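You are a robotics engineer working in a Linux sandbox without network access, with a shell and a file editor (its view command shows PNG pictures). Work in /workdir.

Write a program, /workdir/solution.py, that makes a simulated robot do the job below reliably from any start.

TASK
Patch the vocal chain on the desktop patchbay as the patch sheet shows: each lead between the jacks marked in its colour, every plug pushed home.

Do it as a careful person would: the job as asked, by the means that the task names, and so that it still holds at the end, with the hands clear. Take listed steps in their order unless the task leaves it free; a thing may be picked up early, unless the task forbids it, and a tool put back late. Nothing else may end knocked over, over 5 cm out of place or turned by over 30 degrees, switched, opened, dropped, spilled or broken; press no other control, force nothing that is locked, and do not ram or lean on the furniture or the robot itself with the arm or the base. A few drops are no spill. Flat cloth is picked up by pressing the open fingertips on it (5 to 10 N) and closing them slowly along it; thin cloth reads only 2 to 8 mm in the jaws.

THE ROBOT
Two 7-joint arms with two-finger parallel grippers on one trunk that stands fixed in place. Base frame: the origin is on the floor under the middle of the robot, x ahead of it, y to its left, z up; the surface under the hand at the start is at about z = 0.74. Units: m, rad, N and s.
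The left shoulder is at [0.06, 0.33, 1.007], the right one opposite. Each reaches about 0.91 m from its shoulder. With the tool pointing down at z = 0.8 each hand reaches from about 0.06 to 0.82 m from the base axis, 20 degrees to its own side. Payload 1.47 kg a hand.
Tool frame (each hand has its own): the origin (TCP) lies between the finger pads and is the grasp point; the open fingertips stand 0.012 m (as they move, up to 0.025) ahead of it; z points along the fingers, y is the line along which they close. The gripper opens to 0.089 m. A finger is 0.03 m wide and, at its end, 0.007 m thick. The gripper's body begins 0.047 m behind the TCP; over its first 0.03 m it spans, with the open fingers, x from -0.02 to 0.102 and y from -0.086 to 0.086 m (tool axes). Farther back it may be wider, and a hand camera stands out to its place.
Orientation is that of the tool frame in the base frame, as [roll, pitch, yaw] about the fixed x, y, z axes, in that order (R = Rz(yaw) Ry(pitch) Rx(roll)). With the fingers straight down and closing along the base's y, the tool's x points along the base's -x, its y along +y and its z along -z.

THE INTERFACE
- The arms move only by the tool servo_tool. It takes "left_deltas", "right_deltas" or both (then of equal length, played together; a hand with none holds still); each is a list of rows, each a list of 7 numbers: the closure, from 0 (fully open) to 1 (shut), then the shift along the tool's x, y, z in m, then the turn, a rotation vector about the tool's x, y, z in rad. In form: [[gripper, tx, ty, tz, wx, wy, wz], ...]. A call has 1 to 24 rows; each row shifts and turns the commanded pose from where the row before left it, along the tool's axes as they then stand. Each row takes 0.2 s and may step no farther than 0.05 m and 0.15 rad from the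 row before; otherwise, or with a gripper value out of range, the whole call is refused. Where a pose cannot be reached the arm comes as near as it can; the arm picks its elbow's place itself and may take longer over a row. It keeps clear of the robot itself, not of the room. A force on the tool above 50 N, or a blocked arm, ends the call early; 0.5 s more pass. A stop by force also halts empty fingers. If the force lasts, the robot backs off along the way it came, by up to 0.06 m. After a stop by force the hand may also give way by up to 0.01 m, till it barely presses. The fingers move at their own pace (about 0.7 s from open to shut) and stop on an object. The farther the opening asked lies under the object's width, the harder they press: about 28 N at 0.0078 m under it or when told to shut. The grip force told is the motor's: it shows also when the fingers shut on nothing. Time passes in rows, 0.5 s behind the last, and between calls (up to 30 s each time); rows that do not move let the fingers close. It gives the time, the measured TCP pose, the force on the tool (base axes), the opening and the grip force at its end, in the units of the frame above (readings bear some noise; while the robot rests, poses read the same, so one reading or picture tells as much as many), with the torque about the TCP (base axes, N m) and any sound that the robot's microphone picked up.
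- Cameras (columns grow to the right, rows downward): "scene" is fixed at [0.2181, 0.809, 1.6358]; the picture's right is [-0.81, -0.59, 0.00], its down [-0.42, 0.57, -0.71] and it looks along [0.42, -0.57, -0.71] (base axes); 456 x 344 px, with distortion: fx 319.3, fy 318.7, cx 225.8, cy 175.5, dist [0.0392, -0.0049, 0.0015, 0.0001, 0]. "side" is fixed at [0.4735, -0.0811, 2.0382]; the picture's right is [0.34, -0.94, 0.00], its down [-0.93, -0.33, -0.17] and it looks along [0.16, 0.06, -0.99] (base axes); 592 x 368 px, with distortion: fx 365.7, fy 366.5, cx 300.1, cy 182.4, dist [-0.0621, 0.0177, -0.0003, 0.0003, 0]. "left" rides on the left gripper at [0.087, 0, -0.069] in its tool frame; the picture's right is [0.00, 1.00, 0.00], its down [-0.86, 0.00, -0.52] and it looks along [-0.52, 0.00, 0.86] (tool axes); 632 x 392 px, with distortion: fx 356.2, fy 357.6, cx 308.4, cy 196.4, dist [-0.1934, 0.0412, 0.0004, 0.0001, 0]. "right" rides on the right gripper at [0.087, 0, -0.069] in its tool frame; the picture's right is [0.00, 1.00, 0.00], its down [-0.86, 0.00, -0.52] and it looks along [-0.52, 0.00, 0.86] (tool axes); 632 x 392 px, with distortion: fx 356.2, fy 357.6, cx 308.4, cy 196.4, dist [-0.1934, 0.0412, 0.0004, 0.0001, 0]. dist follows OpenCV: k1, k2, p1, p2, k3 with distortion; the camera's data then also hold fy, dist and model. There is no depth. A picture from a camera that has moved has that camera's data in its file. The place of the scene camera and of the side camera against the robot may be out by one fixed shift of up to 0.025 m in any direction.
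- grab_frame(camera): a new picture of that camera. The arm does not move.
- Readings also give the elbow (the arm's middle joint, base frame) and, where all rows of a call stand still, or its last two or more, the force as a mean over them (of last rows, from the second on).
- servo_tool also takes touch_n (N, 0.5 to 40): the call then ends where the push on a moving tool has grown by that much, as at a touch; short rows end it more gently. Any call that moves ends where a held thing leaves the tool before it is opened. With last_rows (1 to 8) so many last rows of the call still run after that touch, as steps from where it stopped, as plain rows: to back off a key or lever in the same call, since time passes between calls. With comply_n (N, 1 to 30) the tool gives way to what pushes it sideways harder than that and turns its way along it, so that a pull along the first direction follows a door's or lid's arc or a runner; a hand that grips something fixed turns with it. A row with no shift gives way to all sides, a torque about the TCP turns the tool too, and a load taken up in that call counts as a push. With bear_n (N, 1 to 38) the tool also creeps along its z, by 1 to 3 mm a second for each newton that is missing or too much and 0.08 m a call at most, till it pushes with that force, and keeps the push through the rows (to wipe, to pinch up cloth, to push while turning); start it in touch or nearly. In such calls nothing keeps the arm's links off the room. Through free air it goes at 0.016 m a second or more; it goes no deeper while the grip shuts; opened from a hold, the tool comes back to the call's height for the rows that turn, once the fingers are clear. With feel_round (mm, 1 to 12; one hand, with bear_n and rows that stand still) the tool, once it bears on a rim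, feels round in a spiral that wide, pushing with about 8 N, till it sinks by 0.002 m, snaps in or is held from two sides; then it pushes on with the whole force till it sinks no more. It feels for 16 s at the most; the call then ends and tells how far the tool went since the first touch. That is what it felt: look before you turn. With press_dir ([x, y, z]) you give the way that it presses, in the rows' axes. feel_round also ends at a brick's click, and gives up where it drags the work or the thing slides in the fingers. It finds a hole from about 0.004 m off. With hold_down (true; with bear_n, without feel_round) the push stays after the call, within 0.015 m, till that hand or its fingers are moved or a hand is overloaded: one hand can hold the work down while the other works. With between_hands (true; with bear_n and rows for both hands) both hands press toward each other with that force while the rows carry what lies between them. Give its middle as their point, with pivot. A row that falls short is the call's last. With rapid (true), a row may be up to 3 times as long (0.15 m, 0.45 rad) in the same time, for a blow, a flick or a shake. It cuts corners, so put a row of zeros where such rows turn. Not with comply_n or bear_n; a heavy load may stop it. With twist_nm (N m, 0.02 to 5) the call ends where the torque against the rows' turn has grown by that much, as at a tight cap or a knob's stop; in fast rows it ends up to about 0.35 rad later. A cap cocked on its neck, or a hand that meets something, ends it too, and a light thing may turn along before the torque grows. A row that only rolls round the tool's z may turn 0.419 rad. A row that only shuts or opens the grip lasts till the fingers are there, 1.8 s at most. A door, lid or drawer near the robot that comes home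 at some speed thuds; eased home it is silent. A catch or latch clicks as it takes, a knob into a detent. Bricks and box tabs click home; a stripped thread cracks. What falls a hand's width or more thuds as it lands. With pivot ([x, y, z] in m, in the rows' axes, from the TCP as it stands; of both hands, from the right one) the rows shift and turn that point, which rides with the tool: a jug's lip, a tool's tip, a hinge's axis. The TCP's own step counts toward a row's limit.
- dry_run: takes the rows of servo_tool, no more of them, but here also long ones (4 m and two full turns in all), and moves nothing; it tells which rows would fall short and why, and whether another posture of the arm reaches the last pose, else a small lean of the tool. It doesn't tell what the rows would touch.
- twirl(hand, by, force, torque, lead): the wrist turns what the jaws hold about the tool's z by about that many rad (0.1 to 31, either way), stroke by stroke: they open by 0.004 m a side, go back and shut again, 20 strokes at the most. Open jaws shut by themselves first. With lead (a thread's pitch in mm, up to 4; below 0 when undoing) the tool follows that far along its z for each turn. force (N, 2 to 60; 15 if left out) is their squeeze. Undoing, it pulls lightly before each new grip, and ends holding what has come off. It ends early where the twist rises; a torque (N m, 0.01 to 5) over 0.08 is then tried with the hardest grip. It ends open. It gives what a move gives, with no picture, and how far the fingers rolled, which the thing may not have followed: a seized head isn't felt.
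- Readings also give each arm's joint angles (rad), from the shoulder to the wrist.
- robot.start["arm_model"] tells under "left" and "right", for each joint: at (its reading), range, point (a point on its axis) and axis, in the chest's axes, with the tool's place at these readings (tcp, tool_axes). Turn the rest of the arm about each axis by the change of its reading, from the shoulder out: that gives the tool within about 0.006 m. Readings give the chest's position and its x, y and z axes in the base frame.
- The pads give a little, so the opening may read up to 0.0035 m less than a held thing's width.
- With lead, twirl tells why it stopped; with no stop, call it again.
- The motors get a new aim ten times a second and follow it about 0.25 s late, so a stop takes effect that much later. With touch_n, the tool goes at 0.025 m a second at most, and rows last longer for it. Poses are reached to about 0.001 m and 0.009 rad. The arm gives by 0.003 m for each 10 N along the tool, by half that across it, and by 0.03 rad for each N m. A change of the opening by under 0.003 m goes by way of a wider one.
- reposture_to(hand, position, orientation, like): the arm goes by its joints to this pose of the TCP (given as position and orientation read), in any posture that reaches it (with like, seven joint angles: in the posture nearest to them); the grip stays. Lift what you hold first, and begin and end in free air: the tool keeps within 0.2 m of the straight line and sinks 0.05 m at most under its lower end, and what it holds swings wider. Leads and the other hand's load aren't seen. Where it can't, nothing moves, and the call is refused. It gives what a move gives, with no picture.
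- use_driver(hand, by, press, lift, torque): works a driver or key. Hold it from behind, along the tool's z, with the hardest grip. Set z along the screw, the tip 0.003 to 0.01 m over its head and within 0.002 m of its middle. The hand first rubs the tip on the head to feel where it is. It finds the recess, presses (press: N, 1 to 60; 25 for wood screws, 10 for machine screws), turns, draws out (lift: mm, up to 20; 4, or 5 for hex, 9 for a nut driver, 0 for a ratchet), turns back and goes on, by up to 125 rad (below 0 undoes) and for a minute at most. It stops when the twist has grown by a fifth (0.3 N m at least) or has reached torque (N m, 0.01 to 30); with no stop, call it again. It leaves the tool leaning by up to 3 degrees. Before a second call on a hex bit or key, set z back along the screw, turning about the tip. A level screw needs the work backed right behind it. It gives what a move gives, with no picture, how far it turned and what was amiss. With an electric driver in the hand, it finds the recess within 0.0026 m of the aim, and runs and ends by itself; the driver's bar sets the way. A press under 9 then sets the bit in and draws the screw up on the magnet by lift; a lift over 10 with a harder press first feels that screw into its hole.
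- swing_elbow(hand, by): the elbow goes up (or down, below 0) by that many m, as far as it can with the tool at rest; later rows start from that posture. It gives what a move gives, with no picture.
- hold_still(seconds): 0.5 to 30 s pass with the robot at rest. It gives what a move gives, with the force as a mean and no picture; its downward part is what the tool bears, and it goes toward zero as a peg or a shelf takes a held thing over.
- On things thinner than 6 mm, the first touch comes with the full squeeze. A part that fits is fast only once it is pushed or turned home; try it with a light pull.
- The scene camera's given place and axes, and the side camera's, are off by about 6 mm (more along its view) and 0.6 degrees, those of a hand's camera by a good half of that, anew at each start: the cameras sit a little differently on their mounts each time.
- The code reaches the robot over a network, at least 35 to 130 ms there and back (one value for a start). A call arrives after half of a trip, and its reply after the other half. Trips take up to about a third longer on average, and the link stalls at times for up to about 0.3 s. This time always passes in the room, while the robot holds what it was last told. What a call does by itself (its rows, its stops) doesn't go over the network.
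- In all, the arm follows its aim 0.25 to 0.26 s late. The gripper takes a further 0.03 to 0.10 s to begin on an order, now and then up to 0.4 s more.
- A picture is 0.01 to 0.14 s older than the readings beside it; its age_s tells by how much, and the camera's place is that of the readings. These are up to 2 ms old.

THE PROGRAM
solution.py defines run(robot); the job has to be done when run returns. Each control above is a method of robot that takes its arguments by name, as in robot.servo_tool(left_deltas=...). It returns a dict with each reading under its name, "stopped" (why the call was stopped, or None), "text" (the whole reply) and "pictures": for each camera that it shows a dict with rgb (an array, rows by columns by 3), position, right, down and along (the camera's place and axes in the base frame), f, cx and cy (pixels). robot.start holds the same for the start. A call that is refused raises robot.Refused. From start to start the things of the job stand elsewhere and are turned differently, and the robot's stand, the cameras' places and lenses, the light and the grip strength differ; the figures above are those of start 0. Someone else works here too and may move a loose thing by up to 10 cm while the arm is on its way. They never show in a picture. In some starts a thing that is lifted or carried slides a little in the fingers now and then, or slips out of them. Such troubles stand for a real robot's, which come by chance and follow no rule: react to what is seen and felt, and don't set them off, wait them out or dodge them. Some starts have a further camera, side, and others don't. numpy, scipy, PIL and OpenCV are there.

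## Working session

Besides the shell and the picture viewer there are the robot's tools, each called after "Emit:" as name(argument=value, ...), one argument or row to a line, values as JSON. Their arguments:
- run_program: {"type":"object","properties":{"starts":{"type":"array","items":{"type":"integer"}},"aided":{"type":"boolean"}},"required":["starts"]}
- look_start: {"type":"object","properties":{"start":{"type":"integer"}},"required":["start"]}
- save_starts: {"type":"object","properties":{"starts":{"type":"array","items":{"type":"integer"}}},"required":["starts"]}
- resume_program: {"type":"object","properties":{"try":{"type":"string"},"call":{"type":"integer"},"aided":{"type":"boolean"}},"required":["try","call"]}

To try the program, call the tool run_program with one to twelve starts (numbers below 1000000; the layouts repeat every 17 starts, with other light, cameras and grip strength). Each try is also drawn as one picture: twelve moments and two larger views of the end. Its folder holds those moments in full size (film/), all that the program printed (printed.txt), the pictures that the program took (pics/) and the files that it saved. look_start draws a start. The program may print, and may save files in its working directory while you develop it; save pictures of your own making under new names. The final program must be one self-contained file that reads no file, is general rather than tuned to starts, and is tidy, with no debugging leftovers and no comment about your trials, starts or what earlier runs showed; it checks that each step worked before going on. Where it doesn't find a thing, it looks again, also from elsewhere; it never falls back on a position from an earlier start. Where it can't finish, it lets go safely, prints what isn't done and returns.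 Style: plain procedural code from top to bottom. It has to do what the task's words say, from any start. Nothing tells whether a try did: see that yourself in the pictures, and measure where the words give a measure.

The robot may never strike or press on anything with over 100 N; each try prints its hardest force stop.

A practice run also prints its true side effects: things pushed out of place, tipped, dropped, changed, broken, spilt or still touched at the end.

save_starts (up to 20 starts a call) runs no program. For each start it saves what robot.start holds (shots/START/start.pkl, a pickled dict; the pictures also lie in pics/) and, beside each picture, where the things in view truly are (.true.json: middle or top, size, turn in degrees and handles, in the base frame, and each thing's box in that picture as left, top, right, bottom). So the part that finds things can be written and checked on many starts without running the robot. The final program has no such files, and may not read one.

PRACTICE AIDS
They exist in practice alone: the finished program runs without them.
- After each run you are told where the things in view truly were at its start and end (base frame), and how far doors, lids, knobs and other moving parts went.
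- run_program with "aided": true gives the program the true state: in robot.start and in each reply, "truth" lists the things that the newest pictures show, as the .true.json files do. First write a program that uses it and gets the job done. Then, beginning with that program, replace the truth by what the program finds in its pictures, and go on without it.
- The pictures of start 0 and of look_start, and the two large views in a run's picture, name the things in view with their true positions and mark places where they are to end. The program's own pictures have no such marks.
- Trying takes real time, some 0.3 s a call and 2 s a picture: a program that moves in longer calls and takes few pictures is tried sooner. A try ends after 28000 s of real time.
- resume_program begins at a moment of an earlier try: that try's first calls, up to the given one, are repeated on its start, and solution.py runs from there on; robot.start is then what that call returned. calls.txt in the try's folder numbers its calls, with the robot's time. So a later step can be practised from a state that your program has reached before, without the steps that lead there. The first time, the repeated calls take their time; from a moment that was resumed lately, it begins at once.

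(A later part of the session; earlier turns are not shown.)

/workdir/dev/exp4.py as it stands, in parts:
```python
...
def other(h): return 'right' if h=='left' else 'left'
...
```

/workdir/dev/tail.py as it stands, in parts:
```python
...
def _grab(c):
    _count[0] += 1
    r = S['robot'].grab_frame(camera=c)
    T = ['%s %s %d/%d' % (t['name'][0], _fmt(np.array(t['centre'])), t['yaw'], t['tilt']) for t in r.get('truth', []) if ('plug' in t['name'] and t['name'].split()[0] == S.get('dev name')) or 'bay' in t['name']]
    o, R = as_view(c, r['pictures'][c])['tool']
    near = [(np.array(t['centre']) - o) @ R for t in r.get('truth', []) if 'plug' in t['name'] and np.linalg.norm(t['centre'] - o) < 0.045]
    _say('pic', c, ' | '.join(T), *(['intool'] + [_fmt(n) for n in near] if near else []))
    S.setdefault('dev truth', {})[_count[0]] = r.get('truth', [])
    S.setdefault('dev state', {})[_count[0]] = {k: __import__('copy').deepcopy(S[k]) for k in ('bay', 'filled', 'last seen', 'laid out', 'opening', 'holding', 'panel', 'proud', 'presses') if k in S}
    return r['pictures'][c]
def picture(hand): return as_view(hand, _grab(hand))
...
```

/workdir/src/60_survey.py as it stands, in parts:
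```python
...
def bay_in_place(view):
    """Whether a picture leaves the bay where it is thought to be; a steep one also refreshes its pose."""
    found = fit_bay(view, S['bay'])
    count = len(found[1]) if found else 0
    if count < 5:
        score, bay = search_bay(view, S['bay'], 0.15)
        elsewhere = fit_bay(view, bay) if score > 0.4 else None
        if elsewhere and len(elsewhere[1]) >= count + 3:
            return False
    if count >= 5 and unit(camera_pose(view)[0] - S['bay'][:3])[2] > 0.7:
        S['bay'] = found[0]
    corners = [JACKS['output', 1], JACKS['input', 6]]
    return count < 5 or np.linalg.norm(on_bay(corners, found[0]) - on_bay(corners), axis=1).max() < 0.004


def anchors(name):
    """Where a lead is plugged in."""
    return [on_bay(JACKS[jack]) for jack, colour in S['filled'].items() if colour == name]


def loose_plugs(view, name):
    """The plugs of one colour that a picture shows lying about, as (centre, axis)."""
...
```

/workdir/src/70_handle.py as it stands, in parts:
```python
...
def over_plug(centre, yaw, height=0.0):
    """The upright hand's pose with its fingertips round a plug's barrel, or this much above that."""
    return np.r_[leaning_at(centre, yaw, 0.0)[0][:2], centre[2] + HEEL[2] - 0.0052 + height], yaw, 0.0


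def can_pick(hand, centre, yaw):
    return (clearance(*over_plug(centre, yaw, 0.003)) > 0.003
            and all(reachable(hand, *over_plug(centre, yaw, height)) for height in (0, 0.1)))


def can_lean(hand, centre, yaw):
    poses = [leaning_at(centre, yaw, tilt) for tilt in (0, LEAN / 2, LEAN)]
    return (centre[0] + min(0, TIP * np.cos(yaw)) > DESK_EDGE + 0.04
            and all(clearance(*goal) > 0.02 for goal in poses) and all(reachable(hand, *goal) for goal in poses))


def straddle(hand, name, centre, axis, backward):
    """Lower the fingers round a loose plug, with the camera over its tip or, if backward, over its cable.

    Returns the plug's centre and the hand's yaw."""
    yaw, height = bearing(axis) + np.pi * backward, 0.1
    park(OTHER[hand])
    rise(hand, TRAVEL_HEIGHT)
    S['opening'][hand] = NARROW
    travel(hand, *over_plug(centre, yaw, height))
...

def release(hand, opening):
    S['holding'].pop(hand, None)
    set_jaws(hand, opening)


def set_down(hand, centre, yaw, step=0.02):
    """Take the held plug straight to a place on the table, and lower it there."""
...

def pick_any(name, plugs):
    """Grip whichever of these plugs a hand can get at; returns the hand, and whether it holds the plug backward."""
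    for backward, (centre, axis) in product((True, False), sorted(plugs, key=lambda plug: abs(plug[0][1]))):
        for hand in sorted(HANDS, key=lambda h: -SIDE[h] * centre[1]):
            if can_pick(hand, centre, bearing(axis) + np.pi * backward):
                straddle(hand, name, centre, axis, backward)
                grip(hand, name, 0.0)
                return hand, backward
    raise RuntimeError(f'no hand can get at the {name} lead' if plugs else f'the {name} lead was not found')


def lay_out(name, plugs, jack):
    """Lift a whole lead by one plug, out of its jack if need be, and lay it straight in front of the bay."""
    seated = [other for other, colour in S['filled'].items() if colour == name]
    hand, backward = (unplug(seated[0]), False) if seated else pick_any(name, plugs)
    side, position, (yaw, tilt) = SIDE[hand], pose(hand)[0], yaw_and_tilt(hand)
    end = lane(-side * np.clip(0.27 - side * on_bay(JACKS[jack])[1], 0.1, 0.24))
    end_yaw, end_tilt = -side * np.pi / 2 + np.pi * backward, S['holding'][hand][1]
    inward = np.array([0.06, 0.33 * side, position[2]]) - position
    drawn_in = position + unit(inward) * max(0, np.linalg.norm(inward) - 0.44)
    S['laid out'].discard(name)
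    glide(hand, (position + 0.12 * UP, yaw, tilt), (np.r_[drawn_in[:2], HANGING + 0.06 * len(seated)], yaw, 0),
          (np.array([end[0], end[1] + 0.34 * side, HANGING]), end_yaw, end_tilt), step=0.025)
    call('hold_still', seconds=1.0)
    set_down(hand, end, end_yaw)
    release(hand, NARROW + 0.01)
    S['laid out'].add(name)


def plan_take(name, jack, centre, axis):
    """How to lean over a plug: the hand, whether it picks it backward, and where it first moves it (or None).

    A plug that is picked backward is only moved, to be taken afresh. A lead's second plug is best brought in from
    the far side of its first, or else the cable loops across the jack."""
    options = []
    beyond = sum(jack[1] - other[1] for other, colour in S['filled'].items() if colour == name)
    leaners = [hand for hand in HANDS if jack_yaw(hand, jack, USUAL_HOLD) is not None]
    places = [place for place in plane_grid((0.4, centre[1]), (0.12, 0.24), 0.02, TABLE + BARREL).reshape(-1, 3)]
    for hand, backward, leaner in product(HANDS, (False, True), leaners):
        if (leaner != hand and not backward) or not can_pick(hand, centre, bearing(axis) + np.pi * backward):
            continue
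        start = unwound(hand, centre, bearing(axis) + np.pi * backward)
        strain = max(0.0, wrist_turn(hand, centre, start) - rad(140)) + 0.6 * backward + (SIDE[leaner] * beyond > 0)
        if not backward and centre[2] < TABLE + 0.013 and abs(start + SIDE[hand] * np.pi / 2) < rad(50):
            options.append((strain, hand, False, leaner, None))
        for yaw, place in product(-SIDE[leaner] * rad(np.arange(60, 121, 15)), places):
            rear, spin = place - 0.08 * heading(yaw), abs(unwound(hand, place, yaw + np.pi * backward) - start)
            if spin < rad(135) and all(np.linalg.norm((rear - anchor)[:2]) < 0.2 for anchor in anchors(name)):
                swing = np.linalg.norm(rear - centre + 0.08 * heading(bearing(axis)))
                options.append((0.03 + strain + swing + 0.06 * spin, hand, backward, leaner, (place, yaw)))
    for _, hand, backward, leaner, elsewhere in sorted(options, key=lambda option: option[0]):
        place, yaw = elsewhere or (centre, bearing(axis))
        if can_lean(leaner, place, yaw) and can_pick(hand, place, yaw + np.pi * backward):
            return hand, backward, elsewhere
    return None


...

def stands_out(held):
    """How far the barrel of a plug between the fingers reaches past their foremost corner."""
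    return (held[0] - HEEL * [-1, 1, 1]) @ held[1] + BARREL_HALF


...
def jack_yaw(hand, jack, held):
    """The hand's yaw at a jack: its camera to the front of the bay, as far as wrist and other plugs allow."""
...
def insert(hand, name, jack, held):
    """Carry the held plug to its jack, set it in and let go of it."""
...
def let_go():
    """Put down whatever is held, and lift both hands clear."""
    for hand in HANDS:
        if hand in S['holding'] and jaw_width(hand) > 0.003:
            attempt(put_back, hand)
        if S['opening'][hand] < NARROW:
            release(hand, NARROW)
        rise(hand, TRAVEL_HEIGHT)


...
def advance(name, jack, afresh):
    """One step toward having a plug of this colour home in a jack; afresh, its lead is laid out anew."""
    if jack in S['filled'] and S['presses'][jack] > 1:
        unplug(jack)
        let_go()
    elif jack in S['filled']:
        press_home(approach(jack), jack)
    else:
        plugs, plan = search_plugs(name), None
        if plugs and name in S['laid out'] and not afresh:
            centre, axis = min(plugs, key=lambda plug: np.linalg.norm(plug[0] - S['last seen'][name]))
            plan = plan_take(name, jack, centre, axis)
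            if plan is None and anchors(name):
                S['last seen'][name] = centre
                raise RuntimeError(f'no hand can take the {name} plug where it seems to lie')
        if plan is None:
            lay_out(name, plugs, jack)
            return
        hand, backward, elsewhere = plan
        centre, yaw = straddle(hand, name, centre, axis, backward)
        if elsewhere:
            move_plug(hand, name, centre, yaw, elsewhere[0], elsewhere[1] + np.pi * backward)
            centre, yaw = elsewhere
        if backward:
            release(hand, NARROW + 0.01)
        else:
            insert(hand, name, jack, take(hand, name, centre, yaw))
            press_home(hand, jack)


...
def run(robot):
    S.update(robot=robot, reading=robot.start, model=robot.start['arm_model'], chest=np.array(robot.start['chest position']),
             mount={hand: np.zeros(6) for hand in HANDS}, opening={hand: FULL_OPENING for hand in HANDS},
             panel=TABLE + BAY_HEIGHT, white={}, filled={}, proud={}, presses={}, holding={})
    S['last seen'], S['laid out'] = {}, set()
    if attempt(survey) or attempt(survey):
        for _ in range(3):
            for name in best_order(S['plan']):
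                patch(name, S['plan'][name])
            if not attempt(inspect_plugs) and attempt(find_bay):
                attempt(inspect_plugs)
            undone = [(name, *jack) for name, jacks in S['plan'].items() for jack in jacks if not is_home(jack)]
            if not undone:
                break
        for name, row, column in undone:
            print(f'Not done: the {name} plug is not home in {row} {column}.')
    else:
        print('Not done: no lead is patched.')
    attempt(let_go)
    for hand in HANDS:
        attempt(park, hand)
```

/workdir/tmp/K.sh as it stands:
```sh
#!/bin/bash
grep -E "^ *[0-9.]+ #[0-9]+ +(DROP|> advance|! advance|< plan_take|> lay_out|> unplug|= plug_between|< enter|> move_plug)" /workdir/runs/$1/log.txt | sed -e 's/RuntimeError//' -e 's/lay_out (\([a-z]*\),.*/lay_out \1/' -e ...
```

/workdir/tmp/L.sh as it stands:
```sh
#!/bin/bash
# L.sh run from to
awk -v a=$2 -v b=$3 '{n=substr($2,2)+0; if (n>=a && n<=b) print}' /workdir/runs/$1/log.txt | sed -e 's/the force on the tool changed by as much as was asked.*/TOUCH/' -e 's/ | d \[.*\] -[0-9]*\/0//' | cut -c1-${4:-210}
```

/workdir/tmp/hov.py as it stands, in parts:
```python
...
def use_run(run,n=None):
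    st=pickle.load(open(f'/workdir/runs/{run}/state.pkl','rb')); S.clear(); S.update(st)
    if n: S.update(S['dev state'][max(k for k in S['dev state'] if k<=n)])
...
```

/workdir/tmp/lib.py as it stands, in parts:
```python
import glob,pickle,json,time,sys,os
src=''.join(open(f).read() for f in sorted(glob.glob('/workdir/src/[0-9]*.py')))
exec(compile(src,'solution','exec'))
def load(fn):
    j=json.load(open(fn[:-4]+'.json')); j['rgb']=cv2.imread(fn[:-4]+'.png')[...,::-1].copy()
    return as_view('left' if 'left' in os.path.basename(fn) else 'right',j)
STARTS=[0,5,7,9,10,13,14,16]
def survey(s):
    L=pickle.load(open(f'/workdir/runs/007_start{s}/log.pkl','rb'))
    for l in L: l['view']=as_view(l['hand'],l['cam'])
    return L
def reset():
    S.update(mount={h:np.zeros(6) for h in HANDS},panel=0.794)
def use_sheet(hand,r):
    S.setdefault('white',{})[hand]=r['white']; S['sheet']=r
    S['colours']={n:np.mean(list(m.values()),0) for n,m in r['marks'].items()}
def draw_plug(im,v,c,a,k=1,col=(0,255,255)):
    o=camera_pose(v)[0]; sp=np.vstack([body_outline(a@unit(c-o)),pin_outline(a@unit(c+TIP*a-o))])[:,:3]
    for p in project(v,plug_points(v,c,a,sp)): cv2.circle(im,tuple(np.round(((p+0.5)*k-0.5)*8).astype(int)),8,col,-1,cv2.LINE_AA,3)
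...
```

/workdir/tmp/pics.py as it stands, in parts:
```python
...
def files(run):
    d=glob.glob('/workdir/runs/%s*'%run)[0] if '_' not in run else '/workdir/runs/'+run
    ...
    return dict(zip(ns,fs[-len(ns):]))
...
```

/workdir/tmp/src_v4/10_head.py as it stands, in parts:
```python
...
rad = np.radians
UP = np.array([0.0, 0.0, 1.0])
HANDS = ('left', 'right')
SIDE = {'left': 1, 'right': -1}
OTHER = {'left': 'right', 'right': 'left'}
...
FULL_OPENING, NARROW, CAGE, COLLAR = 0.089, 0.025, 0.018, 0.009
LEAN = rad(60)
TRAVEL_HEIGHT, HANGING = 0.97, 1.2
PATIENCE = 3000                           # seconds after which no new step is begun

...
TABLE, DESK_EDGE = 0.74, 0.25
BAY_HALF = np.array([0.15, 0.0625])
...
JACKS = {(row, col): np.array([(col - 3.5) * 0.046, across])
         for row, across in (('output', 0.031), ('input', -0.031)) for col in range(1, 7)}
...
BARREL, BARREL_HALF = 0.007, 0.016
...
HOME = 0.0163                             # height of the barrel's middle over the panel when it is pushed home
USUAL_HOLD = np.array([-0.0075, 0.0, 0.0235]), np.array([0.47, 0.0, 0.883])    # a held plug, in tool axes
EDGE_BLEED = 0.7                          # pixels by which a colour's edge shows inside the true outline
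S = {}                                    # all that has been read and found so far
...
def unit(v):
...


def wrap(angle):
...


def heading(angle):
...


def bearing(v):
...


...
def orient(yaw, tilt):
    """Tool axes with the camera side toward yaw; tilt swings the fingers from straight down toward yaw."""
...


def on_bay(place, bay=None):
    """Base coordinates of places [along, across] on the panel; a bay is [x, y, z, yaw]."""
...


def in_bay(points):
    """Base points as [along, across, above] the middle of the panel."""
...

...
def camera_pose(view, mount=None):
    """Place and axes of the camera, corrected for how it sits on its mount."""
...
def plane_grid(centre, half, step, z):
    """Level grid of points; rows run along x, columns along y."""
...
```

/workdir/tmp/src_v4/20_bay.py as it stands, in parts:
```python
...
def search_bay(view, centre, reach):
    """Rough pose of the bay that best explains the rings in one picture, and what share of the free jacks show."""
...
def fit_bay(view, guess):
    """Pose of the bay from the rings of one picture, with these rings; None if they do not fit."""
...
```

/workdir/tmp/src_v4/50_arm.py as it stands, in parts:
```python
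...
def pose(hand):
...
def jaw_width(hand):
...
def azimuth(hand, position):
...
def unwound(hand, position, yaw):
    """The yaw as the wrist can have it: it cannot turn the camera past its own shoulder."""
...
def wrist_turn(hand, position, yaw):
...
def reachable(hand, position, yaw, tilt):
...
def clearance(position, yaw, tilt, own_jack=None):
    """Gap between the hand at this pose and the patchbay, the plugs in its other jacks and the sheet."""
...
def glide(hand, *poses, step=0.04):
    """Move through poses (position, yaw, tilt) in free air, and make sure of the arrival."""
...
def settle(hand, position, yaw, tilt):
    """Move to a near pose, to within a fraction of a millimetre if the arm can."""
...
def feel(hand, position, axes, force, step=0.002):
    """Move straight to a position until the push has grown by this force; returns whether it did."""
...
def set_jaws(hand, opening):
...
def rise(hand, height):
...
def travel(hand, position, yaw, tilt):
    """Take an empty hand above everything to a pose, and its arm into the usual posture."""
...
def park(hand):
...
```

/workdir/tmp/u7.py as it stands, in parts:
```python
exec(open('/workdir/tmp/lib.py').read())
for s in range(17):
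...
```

View /workdir/tmp/g.png

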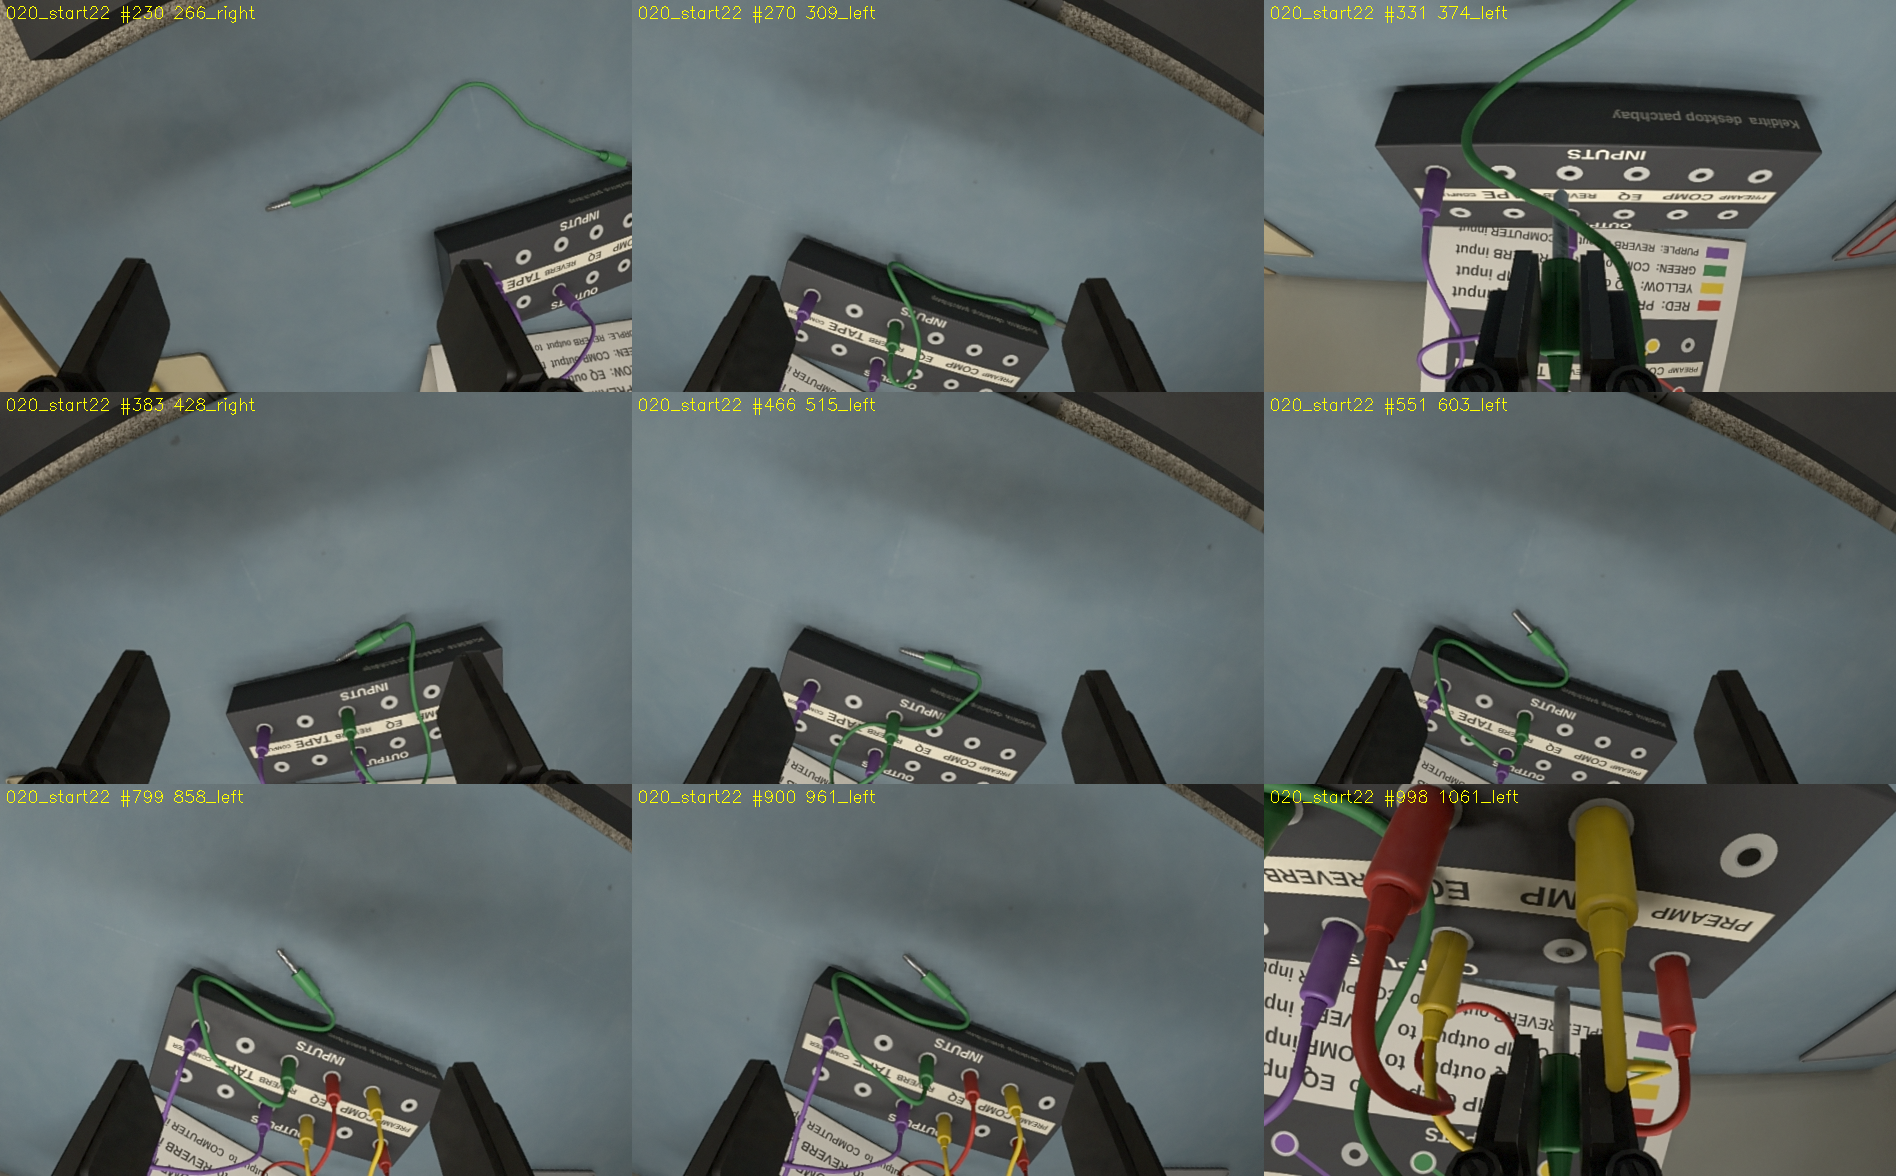

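```bash
cd /workdir && cat > tmp/bip.py <<'EOF'
import sys; sys.path.insert(0,'/workdir/tmp')
exec(open('/workdir/tmp/lib.py').read())
import subprocess
def view_of(run,n):
    S.clear(); S.update(pickle.load(open(f'/workdir/runs/{run}/state.pkl','rb')))
    ks=sorted(S['dev state']); k=min(x for x in ks if x>=n); S.update(S['dev state'][k])
    i=ks.index(k)
    return k,i
EOF
sed -n 1,25p tmp/pics.py; grep -B6 "bay_in_place () -> False" runs/020_start17/log.txt | cut -c1-200;  tmp/K.sh 020_start20 | grep -v "plug_between\|> advance" | sed -n 1,40p | cut -c1-130
```

```text
import sys,glob,re,os,cv2,numpy as np
def files(run):
    d=glob.glob('/workdir/runs/%s*'%run)[0] if '_' not in run else '/workdir/runs/'+run
    ns=[int(re.search(r'#(\d+)',l).group(1)) for l in open(d+'/log.txt') if re.match(r'\s*[\d.]+ #\d+\s+pic ',l)]
    fs=sorted([f for f in glob.glob(d+'/pics/*.png') if not os.path.basename(f).startswith('000')],key=lambda f:int(os.path.basename(f).split('_')[0]))
    return dict(zip(ns,fs[-len(ns):]))
if __name__=='__main__':
    nc=int(sys.argv[1]); ims=[]; run=None
    for a in sys.argv[2:]:
        if a.startswith('r'): run=a[1:]; F=files(run); continue
        n=min(F,key=lambda k:abs(k-int(a))); im=cv2.imread(F[n])
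        c=np.zeros((392,632,3),np.uint8); s=min(392/im.shape[0],632/im.shape[1]); im=cv2.resize(im,None,fx=s,fy=s); c[:im.shape[0],:im.shape[1]]=im[:392,:632]
        c=(255*(c/255.)**0.75).astype(np.uint8); cv2.putText(c,'%s #%d %s'%(run,n,os.path.basename(F[n])[:-4]),(5,18),0,0.55,(0,255,255),1); ims.append(c)
    while len(ims)%nc: ims.append(np.zeros_like(ims[0]))
    cv2.imwrite('/workdir/tmp/g.png',np.vstack([np.hstack(ims[i:i+nc]) for i in range(0,len(ims),nc)]))
 795.4 #528    . servo l 2  [0.4281 -0.0002 1.04] [-180 -5] F [0.1, -0.8, 0.4] w 0.0887 q [0.7 -0 0.1 1.8 -0.1 1.2 -2.4]  
 796.5 #530    pic left r [0.509 0.034 0.8] -64/0 | r [0.427 0.23 0.747] 9/90 | d [0.545 0.02 0.767] -76/0
 796.5 #530  > advance (red, (output, 1), False)
 796.5 #530    > search_plugs (red)
 798.4 #531      . servo l 5  [0.2979 0.0128 1.013] [-160 10] F [-0.4, -0.7, 0.0] w 0.0887 q [0.7 -0.2 0.1 2.1 0.2 1.3 -2]  
 799.5 #533      pic left r [0.509 0.034 0.8] -64/0 | r [0.427 0.23 0.747] 9/90 | d [0.545 0.02 0.767] -76/0
 799.5 #533      = bay_in_place () -> False
 72.7 #59 > lay_out purple
 99.8 #75 DROP right purple [0.3668 0.0727 0.8897]
 102.8 #78 ! advance ('the right hand was stopped: the held thing left the tool')
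 133.9 #102 > lay_out purple
 150.7 #114 DROP left purple [0.343 0.083 1.079]
 153.8 #117 ! advance ('the left hand was stopped: the held thing left the tool')
 163.3 #125 > lay_out purple
 208.0 #149 < plan_take (right, False, None)
 237.1 #173 < enter 0.01836
 258.5 #188 < plan_take (right, False, ([0.5 -0.2017 0.747], 1.047))
 263.9 #191 ! advance ('the purple plug is not where it was seen')
 279.1 #204 < plan_take (right, True, ([0.44 -0.2523 0.747], -1.047))
 288.6 #209 ! advance ('the purple plug is not where it was seen')
 304.1 #222 > lay_out purple
 304.1 #222 > unplug ((input, 6))
 350.6 #246 < plan_take (right, False, None)
 380.0 #270 < enter 0.0185
 402.5 #288 < plan_take (right, True, ([0.44 -0.2551 0.747], -1.047))
 412.0 #295 > move_plug (right, purple, [0.6155 -0.2748 0.7472], 2.809, [0.44 -0.2551 0.747], 2.094)
 425.8 #305 < plan_take (right, True, ([0.44 -0.2565 0.747], -1.047))
 434.6 #313 > move_plug (right, purple, [0.4404 -0.2562 0.7472], 2.102, [0.44 -0.2565 0.747], 2.094)
 446.0 #323 < plan_take (right, True, ([0.44 -0.2575 0.747], -1.047))
 453.4 #329 > move_plug (right, purple, [0.4404 -0.2573 0.7477], 2.097, [0.44 -0.2575 0.747], 2.094)
 465.9 #339 < plan_take (right, True, ([0.44 -0.257 0.747], -1.047))
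 474.7 #347 > move_plug (right, purple, [0.4401 -0.2571 0.7477], 2.101, [0.44 -0.257 0.747], 2.094)
 486.5 #357 < plan_take (right, True, ([0.42 -0.2583 0.747], -1.047))
 495.3 #365 > move_plug (right, purple, [0.4407 -0.2576 0.7478], 2.092, [0.42 -0.2583 0.747], 2.094)
 507.4 #375 < plan_take (right, True, ([0.42 -0.2627 0.747], -1.047))
 515.5 #382 > move_plug (right, purple, [0.421 -0.2622 0.7472], 1.979, [0.42 -0.2627 0.747], 2.094)
 527.3 #392 < plan_take (right, True, ([0.42 -0.2647 0.747], -1.047))
 536.5 #400 > move_plug (right, purple, [0.4206 -0.2645 0.7471], 2.015, [0.42 -0.2647 0.747], 2.094)
 547.4 #409 < plan_take (right, True, ([0.42 -0.2661 0.747], -1.047))
 556.0 #416 > move_plug (right, purple, [0.4206 -0.2657 0.7477], 2.007, [0.42 -0.2661 0.747], 2.094)
 567.5 #426 < plan_take (right, True, ([0.4 -0.2701 0.747], -1.309))
 576.3 #434 > move_plug (right, purple, [0.4207 -0.2696 0.7472], 1.985, [0.4 -0.2701 0.747], 1.833)
 588.0 #444 < plan_take (right, True, ([0.4 -0.2711 0.747], -1.309))
 596.8 #452 > move_plug (right, purple, [0.4013 -0.271 0.7475], 1.821, [0.4 -0.2711 0.747], 1.833)
 609.7 #463 < plan_take (left, False, None)
 621.2 #470 ! advance ('the left hand cannot get at the purple plug')
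 636.3 #481 < plan_take (left, False, None)
```

```bash
cd /workdir && tmp/L.sh 020_start20 184 209 200 | grep -E "pic|loose"; tmp/K.sh 020_start17 | grep -v "> advance" | tail -16 | cut -c1-140; python tmp/pics.py 3 r020_start20 188 191 209 r020_start17 $(grep -B3 "not where it was" runs/020_start17/log.txt | grep " pic " | awk '{print substr($2,2)}' | sort -un) 533
```

```text
 258.5 #188      pic right p [0.703 -0.212 0.747] 96/90 | p [0.493 -0.105 0.8] -109/1
 258.5 #188      = loose_plugs (purple) -> (([0.595 -0.2017 0.7477], [0.9945 0.1038 0.0136]))
 263.9 #191      pic right p [0.703 -0.212 0.747] 96/90 | p [0.493 -0.105 0.8] -109/1
 263.9 #191      = loose_plugs (purple) -> ()
 273.5 #198    pic left p [0.703 -0.212 0.747] 96/90 | p [0.493 -0.105 0.8] -109/1
 276.5 #201      pic left p [0.703 -0.212 0.747] 96/90 | p [0.493 -0.105 0.8] -109/1
 276.5 #201      = loose_plugs (purple) -> ()
 279.1 #204      pic left p [0.703 -0.212 0.747] 96/90 | p [0.493 -0.105 0.8] -109/1
 279.1 #204      = loose_plugs (purple) -> (([0.6943 -0.2108 0.7478], [0.9956 0.0792 -0.0491]), ([0.5792 -0.1923 0.7659], [0.8352 -0.1788 -0.52]))
 288.6 #209      pic right p [0.703 -0.212 0.747] 96/90 | p [0.493 -0.105 0.8] -109/1
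 288.6 #209      = loose_plugs (purple) -> (([0.6921 -0.2115 0.7484], [0.9928 0.0706 -0.0972]))
 860.6 #572 = plug_between_fingers (red) -> ([-0.0086 -0.0005 0.0248], [0.4864 -0.0059 0.8737])
 861.8 #574 = plug_between_fingers (red) -> ([-0.008 0.0002 0.026], [0.4855 -0.0013 0.8742])
 877.1 #584 < enter 0.01809
 898.7 #599 < plan_take (left, True, ([0.32 0.0239 0.747], -2.094))
 909.2 #607 > move_plug (left, red, [0.3379 0.165 0.7474], 5.445, [0.32 0.0239 0.747], 1.047)
 928.4 #618 < plan_take (left, False, ([0.32 0.0051 0.747], -2.094))
 936.5 #625 > move_plug (left, red, [0.3101 0.0241 0.7474], -2.43, [0.32 0.0051 0.747], -2.094)
 946.7 #632 = plug_between_fingers (red) -> ([-0.0012 0.0049 0.0341], [0.459 0.2596 0.8496])
 950.2 #635 ! advance ('the fingers did not close on the barrel of the red plug')
 959.6 #643 < plan_take (left, False, ([0.32 -0.0428 0.747], -2.094))
 969.1 #651 > move_plug (left, red, [0.2862 -0.0229 0.7469], -2.58, [0.32 -0.0428 0.747], -2.094)
 980.0 #659 = plug_between_fingers (red) -> ([-0.006 0.0023 0.0283], [0.474 0.0512 0.879])
 982.2 #662 = plug_between_fingers (red) -> ([-0.006 0.0001 0.0276], [0.4724 -0.0122 0.8813])
 985.7 #666 = plug_between_fingers (red) -> ([-0.0042 0.001 0.0316], [0.479 0.0898 0.8732])
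 989.0 #670 = plug_between_fingers (red) -> ([-0.0086 0.0002 0.0226], [0.498 0.0131 0.867])
1003.3 #678 < enter 0.01939
```

View /workdir/tmp/g.png

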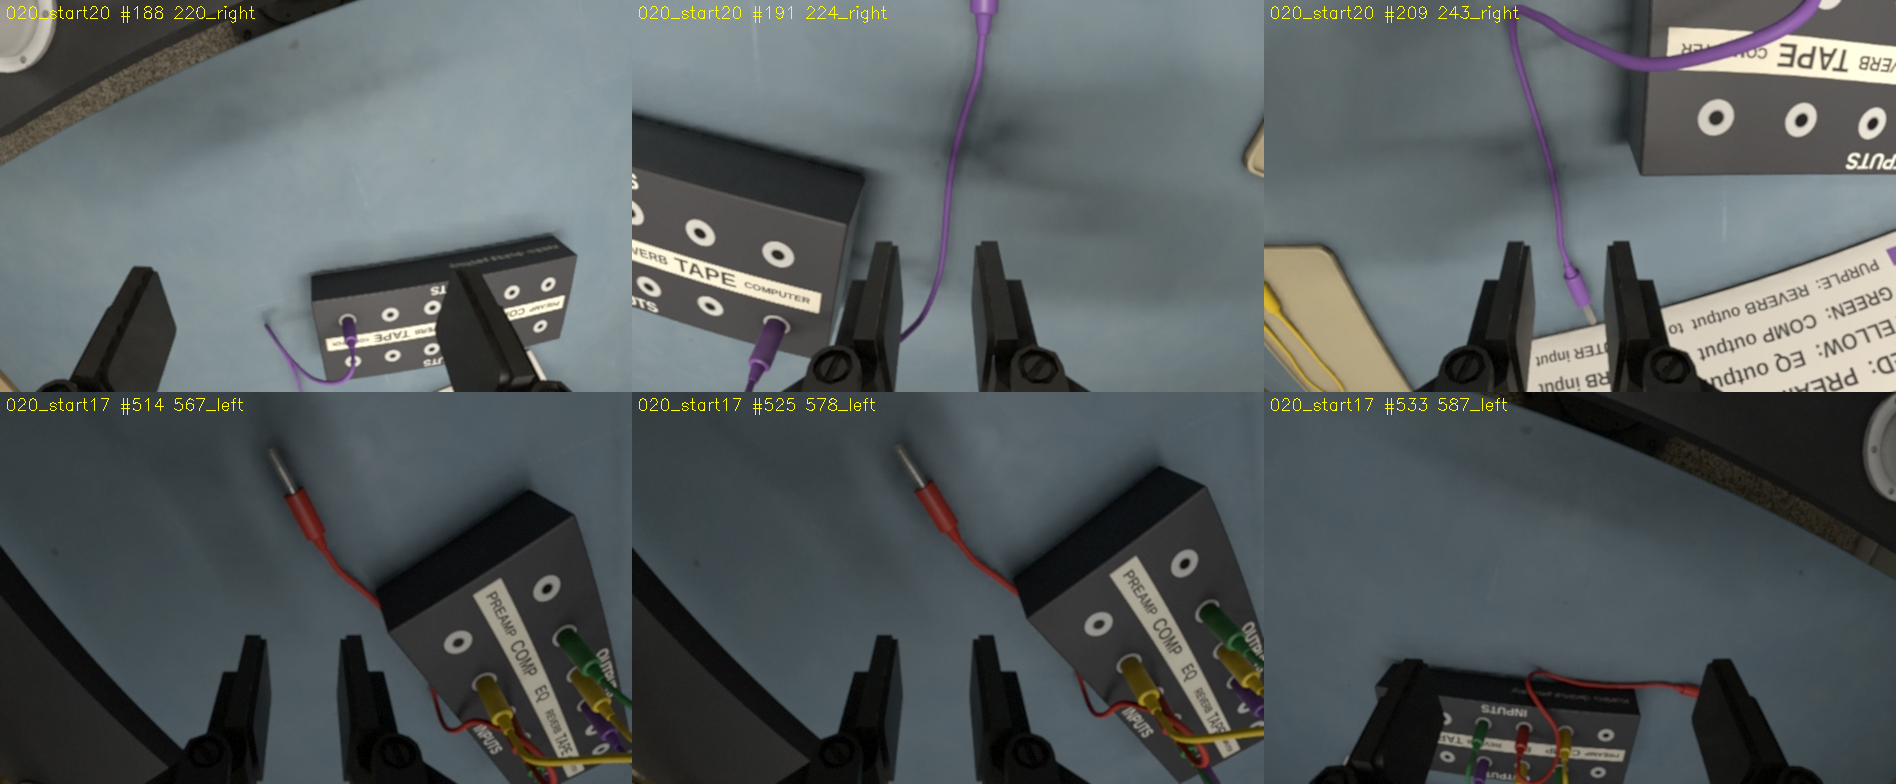

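```bash
cd /workdir && cat > tmp/bip.py <<'EOF'
import sys; sys.path.insert(0,'/workdir/tmp')
exec(open('/workdir/tmp/lib.py').read())
import pics as P, re
_st={}
def view_of(run,n):
    if run not in _st: _st[run]=(pickle.load(open(f'/workdir/runs/{run}/state.pkl','rb')),P.files(run))
    st,F=_st[run]
    S.clear(); S.update(st); S.update(__import__('copy').deepcopy(st['dev state'][n]))
    return load(F[n])
if __name__=='__main__':
  for run,n in (('020_start22',331),('020_start17',533)):
    v=view_of(run,n); f=fit_bay(v,S['bay']); print(run,S['bay'].round(4),f and (f[0].round(4),len(f[1])), unit(camera_pose(v)[0]-S['bay'][:3])[2])
    sc,b=search_bay(v,S['bay'],0.15); e=fit_bay(v,b); print(sc,b.round(3),e and (e[0].round(4),len(e[1])), bay_in_place(v))
EOF
python tmp/bip.py; grep -c "bay_in_place () -> False" runs/0{14,15,16,17,20}_*/log.txt | grep -v ":0"
```

```text
020_start22 [ 0.5643  0.0236  0.7938 -1.6293] (array([ 0.5622,  0.0245,  0.7938, -1.6451]), 11) 0.4856531938385209
0.99725914 [ 0.562  0.026  0.794 -1.641] (array([ 0.5622,  0.0245,  0.7938, -1.6453]), 10) False
020_start17 [ 0.5453  0.0193  0.7938 -1.3255] None 0.6885217043449506
0.74101096 [ 0.546  0.021  0.794 -1.326] (array([ 0.5456,  0.0191,  0.7938, -1.3253]), 3) False
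runs/016_start1/log.txt:1
runs/016_start9/log.txt:1
runs/020_start17/log.txt:1
runs/020_start22/log.txt:1
```

```bash
cd /workdir && python - <<'EOF'
def edit(p):
    global s, path
    path=p; s=open(p).read()
def rep(a,b):
    global s
    assert s.count(a)==1,(s.count(a),a)
    s=s.replace(a,b); open(path,'w').write(s)
def between(a,b,new):
    global s
    i=s.index(a); j=s.index(b,i); s=s[:i]+new+s[j:]; open(path,'w').write(s)
edit('src/10_head.py')
rep('''USUAL_HOLD =''','''GRIP_SPOTS = (0.0, -0.04, 0.032, -0.065)  # along a plug: its barrel, its cable, its pin, its cable farther back
USUAL_HOLD =''')
edit('src/60_survey.py')
rep('''        elsewhere = fit_bay(view, bay) if score > 0.4 else None
        if elsewhere and len(elsewhere[1]) >= count + 3:
            return False
    if count >= 5 and unit(camera_pose(view)[0] - S['bay'][:3])[2] > 0.7:
        S['bay'] = found[0]
    corners = [JACKS['output', 1], JACKS['input', 6]]
    return count < 5 or np.linalg.norm(on_bay(corners, found[0]) - on_bay(corners), axis=1).max() < 0.004
''','''        found = fit_bay(view, bay) if score > 0.4 else None
        if not found or len(found[1]) < count + 3:
            return True
    elif unit(camera_pose(view)[0] - S['bay'][:3])[2] > 0.7:
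        S['bay'] = found[0]
    corners = [JACKS['output', 1], JACKS['input', 6]]
    return np.linalg.norm(on_bay(corners, found[0]) - on_bay(corners), axis=1).max() < 0.007
''')
edit('src/70_handle.py')
between('def can_pick(','def can_lean(','''def grip_spot(centre, axis, along):
    """The place this far along a plug, no higher than its barrel and not sunk into the table."""
    spot = centre + along * axis
    return np.r_[spot[:2], max(min(spot[2], centre[2]), TABLE + BARREL)]


def can_pick(hand, spot, yaw, spare=0.01):
    """Whether the upright hand can get down to a spot, with this much reach and some room to spare."""
    farther = spot + spare * heading(azimuth(hand, spot))
    return (clearance(*over_plug(spot, yaw, 0.003)) > 0.001 + 0.3 * spare
            and all(reachable(hand, *over_plug(farther, yaw, height)) for height in (0, 0.1)))


''')
between('def straddle(','def release(','''def straddle(hand, name, centre, axis, backward, along):
    """Lower the fingers round a spot along a loose plug, with the camera over its tip or, if backward, over its cable.

    Returns that spot and the hand's yaw."""
    spot, yaw, height = grip_spot(centre, axis, along), bearing(axis) + np.pi * backward, 0.1
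    park(OTHER[hand])
    rise(hand, TRAVEL_HEIGHT)
    S['opening'][hand] = NARROW
    travel(hand, *over_plug(spot, yaw, height))
    for _ in range(6):
        seen = min(loose_plugs(picture(hand), name), key=lambda plug: np.linalg.norm(plug[0] - centre), default=None)
        S['last seen'][name] = seen[0] if seen else centre
        if not seen or np.linalg.norm(seen[0] - centre) > 0.03:
            raise RuntimeError(f'the {name} plug is not where it was seen')
        steady = np.linalg.norm((seen[0] - centre)[:2]) < 0.006 and abs(wrap(bearing(seen[1]) - bearing(axis))) < 0.15
        centre, axis = seen
        spot, yaws = grip_spot(centre, axis, along), bearing(axis) + np.pi * backward + rad([0, 4, -4, 8, -8, 12, -12])
        yaw = next((yaw for yaw in yaws if can_pick(hand, spot, yaw, 0.0)), None)
        if yaw is None:
            raise RuntimeError(f'the {hand} hand cannot get at the {name} plug')
        if steady and (height < 0.1 or along):
            break
        height = 0.05 if steady else height
        glide(hand, over_plug(spot, yaw, height))
    S['opening'][hand] = CAGE if along else NARROW
    settle(hand, *over_plug(spot, yaw, 0.016))
    position, _, _ = over_plug(spot, yaw)
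    if feel(hand, position, orient(yaw, 0), 4):
        if pose(hand)[0][2] > position[2] + 0.004:
            S['misses'] += 1
            raise RuntimeError(f'the fingers met something above the {name} plug')
        glide(hand, (pose(hand)[0] + 0.001 * UP, yaw, 0))
    return spot, yaw


def grip(hand, name, tilt, thinnest=0.0105):
    """Shut the fingers on a barrel or on a thinner part; tilt is the hand's at which the plug will lie level."""
    set_jaws(hand, 0.0)
    if not thinnest < jaw_width(hand) < 0.0165:
        set_jaws(hand, NARROW)
        S['misses'] += thinnest < BARREL
        raise RuntimeError(f'the fingers did not close on the {name} plug')
    S['holding'][hand], S['misses'] = (name, tilt), 0


''')
between('def pick_any(','def lay_out(','''def pick_any(name, plugs):
    """Grip a lead at or near one of these plugs, after each miss elsewhere; returns the hand, and whether it is backward."""
    plugs = sorted(plugs, key=lambda plug: abs(plug[0][1]), reverse=S['misses'] // len(GRIP_SPOTS) % 2 == 1)
    for along, backward, (centre, axis) in product(np.roll(GRIP_SPOTS, -S['misses']), (True, False), plugs):
        for hand in sorted(HANDS, key=lambda h: -SIDE[h] * centre[1]):
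            if can_pick(hand, grip_spot(centre, axis, along), bearing(axis) + np.pi * backward):
                straddle(hand, name, centre, axis, backward, along)
                grip(hand, name, 0.0, THINNEST)
                return hand, backward
    raise RuntimeError(f'no hand can get at the {name} lead' if plugs else f'the {name} lead was not found')


''')
between('def plan_take(','def stands_out(','''def plan_take(name, jack, centre, axis, along):
    """How to lean over a plug: the hand, whether it picks it backward, and where it first moves it (or None).

    A plug that is picked backward or off its barrel is only moved, to be taken afresh. A lead's second plug is best
    brought in from the far side of its first, or else the cable loops across the jack."""
    options, spot = [], grip_spot(centre, axis, along)
    beyond = sum(jack[1] - other[1] for other, colour in S['filled'].items() if colour == name)
    leaners = [hand for hand in HANDS if jack_yaw(hand, jack, USUAL_HOLD) is not None]
    places = plane_grid((0.4, centre[1]), (0.12, 0.24), 0.02, TABLE + BARREL).reshape(-1, 3)
    for hand, backward, leaner in product(HANDS, (False, True), leaners):
        only_moved = backward or along != 0
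        if (leaner != hand and not only_moved) or not can_pick(hand, spot, bearing(axis) + np.pi * backward):
            continue
        start = unwound(hand, spot, bearing(axis) + np.pi * backward)
        strain = max(0.0, wrist_turn(hand, spot, start) - rad(140)) + 0.6 * backward + (SIDE[leaner] * beyond > 0)
        if not only_moved and centre[2] < TABLE + 0.013 and abs(start + SIDE[hand] * np.pi / 2) < rad(50):
            options.append((strain, hand, False, leaner, None))
        for yaw, place in product(-SIDE[leaner] * rad(np.arange(60, 121, 15)), places):
            rear, spin = place - 0.08 * heading(yaw), abs(unwound(hand, place, yaw + np.pi * backward) - start)
            swing = np.linalg.norm(rear - spot + 0.08 * heading(bearing(axis)))
            slack = all(np.linalg.norm((rear - anchor)[:2]) < 0.2 for anchor in anchors(name))
            if slack and spin < rad(135) and swing >= 0.04 * only_moved:
                options.append((0.03 + strain + swing + 0.06 * spin, hand, backward, leaner, (place, yaw)))
    for _, hand, backward, leaner, elsewhere in sorted(options, key=lambda option: option[0]):
        place, yaw = elsewhere or (centre, bearing(axis))
        if (can_lean(leaner, place, yaw) and can_pick(hand, place, yaw + np.pi * backward)
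                and (not backward and along == 0 or can_pick(leaner, place, yaw, 0.03))):
            return hand, backward, along, elsewhere
    return None


def move_plug(hand, name, spot, yaw, place, new_yaw):
    """Carry what the fingers straddle to a place on the table, over the bay if that is in the way."""
    grip(hand, name, 0.0, THINNEST)
    crosses = np.any(np.all(np.abs(in_bay(np.linspace(spot, place, 12))[:, :2]) < BAY_HALF + 0.02, axis=1))
    height = S['panel'] + 0.07 if crosses else spot[2] + 0.02
    glide(hand, over_plug(np.r_[spot[:2], height], yaw), over_plug(np.r_[place[:2], height], new_yaw), step=0.02)
    set_down(hand, place, new_yaw)


''')
rep('''            plan = plan_take(name, jack, centre, axis)
''','''            plans = (plan_take(name, jack, centre, axis, along) for along in np.roll(GRIP_SPOTS, -S['misses']))
            plan = next(filter(None, plans), None)
''')
rep('''        hand, backward, elsewhere = plan
        centre, yaw = straddle(hand, name, centre, axis, backward)
''','''        hand, backward, along, elsewhere = plan
        centre, yaw = straddle(hand, name, centre, axis, backward, along)
''')
rep('''        if backward:
            release(hand, NARROW + 0.01)
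''','''        if backward or along:
            release(hand, NARROW + 0.01)
''')
rep('''presses={}, holding={})''','''presses={}, holding={}, misses=0)''')
rep('''jaw_width(hand) > 0.003:''','''jaw_width(hand) > THINNEST:''')
edit('src/10_head.py')
rep('''LEAN = rad(60)''','''THINNEST = 0.002                          # shut fingers that read less than this hold nothing
LEAN = rad(60)''')
rep('''PATIENCE = 3000 ''','''PATIENCE = 3000 ''')
EOF
grep -n "PATIENCE =" src/10_head.py; sed -i "s/'proud', 'presses')/'proud', 'presses', 'misses')/" dev/tail.py; ./mk.sh; cat > tmp/reach.py <<'EOF'
exec(open('/workdir/tmp/bip.py').read().split("if __name__")[0])
view_of('020_start33',max(pickle.load(open('/workdir/runs/020_start33/state.pkl','rb'))['dev state']))
for y in (-0.4,-0.5,-0.6,-0.7):
  for yaw in (-25,0,25):
    x=0.6
    while can_pick('right',np.array([x,y,0.751]),rad(yaw)): x+=0.01
    print(y,yaw,round(x,2),end=' | ')
print()
for run,ns in (('020_start22',(270,383,466,551,799,900)),('020_start26',()),('020_start20',(305,463))):
  for n in ns:
    v=view_of(run,n); name='green' if '22' in run else 'purple'; jack=S['plan'][name][1]
    for c,a in loose_plugs(v,name):
      t=time.time(); print(run,n,c.round(3),round(np.degrees(bearing(a))),[ (p and (p[0],p[1],p[3] and p[3][0][:2].round(2).tolist())) for p in (plan_take(name,jack,c,a,al) for al in GRIP_SPOTS)],round(time.time()-t,1))
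EOF
python tmp/reach.py; grep -h "servo . 1 .* w 0.00[0-2]" runs/020_*/log.txt | cut -c1-140 | head -5
```

```text
23:PATIENCE = 3000                           # seconds after which no new step is begun
-0.4 -25 0.74 | -0.4 0 0.74 | -0.4 25 0.74 | -0.5 -25 0.72 | -0.5 0 0.72 | -0.5 25 0.73 | -0.6 -25 0.69 | -0.6 0 0.69 | -0.6 25 0.69 | -0.7 -25 0.64 | -0.7 0 0.64 | -0.7 25 0.64 | 
020_start22 270 [0.502 0.174 0.748] 77 [None, None, ('left', False, [0.42, 0.21]), None] 0.4
020_start22 383 [0.484 0.048 0.749] -75 [None, None, None, None] 0.2
020_start22 466 [0.477 0.033 0.749] -92 [None, None, None, None] 0.2
020_start22 551 [ 0.464 -0.003  0.751] -127 [None, None, ('left', False, [0.38, -0.0]), None] 0.5
020_start22 799 [ 0.464 -0.003  0.751] -126 [None, None, ('left', False, [0.38, -0.0]), None] 0.6
020_start22 900 [ 0.472 -0.009  0.747] -115 [None, None, None, None] 0.2
020_start20 305 [ 0.441 -0.256  0.747] -59 [('right', True, [0.4, -0.24]), ('left', False, [0.38, -0.22]), ('right', False, [0.4, -0.24]), ('right', False, [0.38, -0.24])] 1.6
020_start20 463 [ 0.401 -0.27   0.747] -75 [('right', True, [0.4, -0.23]), ('right', False, [0.38, -0.19]), ('right', False, [0.36, -0.25]), ('left', False, [0.34, -0.21])] 1.9
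 273.4 #187      . servo l 1  [0.4038 -0.0748 0.9815] [90 -0] F [0.5, -0.3, 0.4] w 0.0002 q [0.2 0.3 0.8 1.8 -0.2 1.2 2.6]  
 494.8 #335      . servo l 1  [0.4213 0.008 0.9142] [-149 4] F [0.7, -0.2, -0.8] w 0.0001 q [0.4 0.1 0.3 2.1 0 1 -1.9]  
 414.9 #275      . servo l 1  [0.4124 -0.1967 0.8266] [90 -0] F [0.2, 0.6, 0.6] w 0.0001 q [0.5 0.8 0.7 1.4 -0.6 1.1 2.9]  
 456.3 #311      . servo l 1  [0.4734 0.389 1.199] [26 0] F [0.0, 0.5, -0.4] w 0.0001 q [-0.2 -0.1 0 1.5 0 1.8 0.3]  
```

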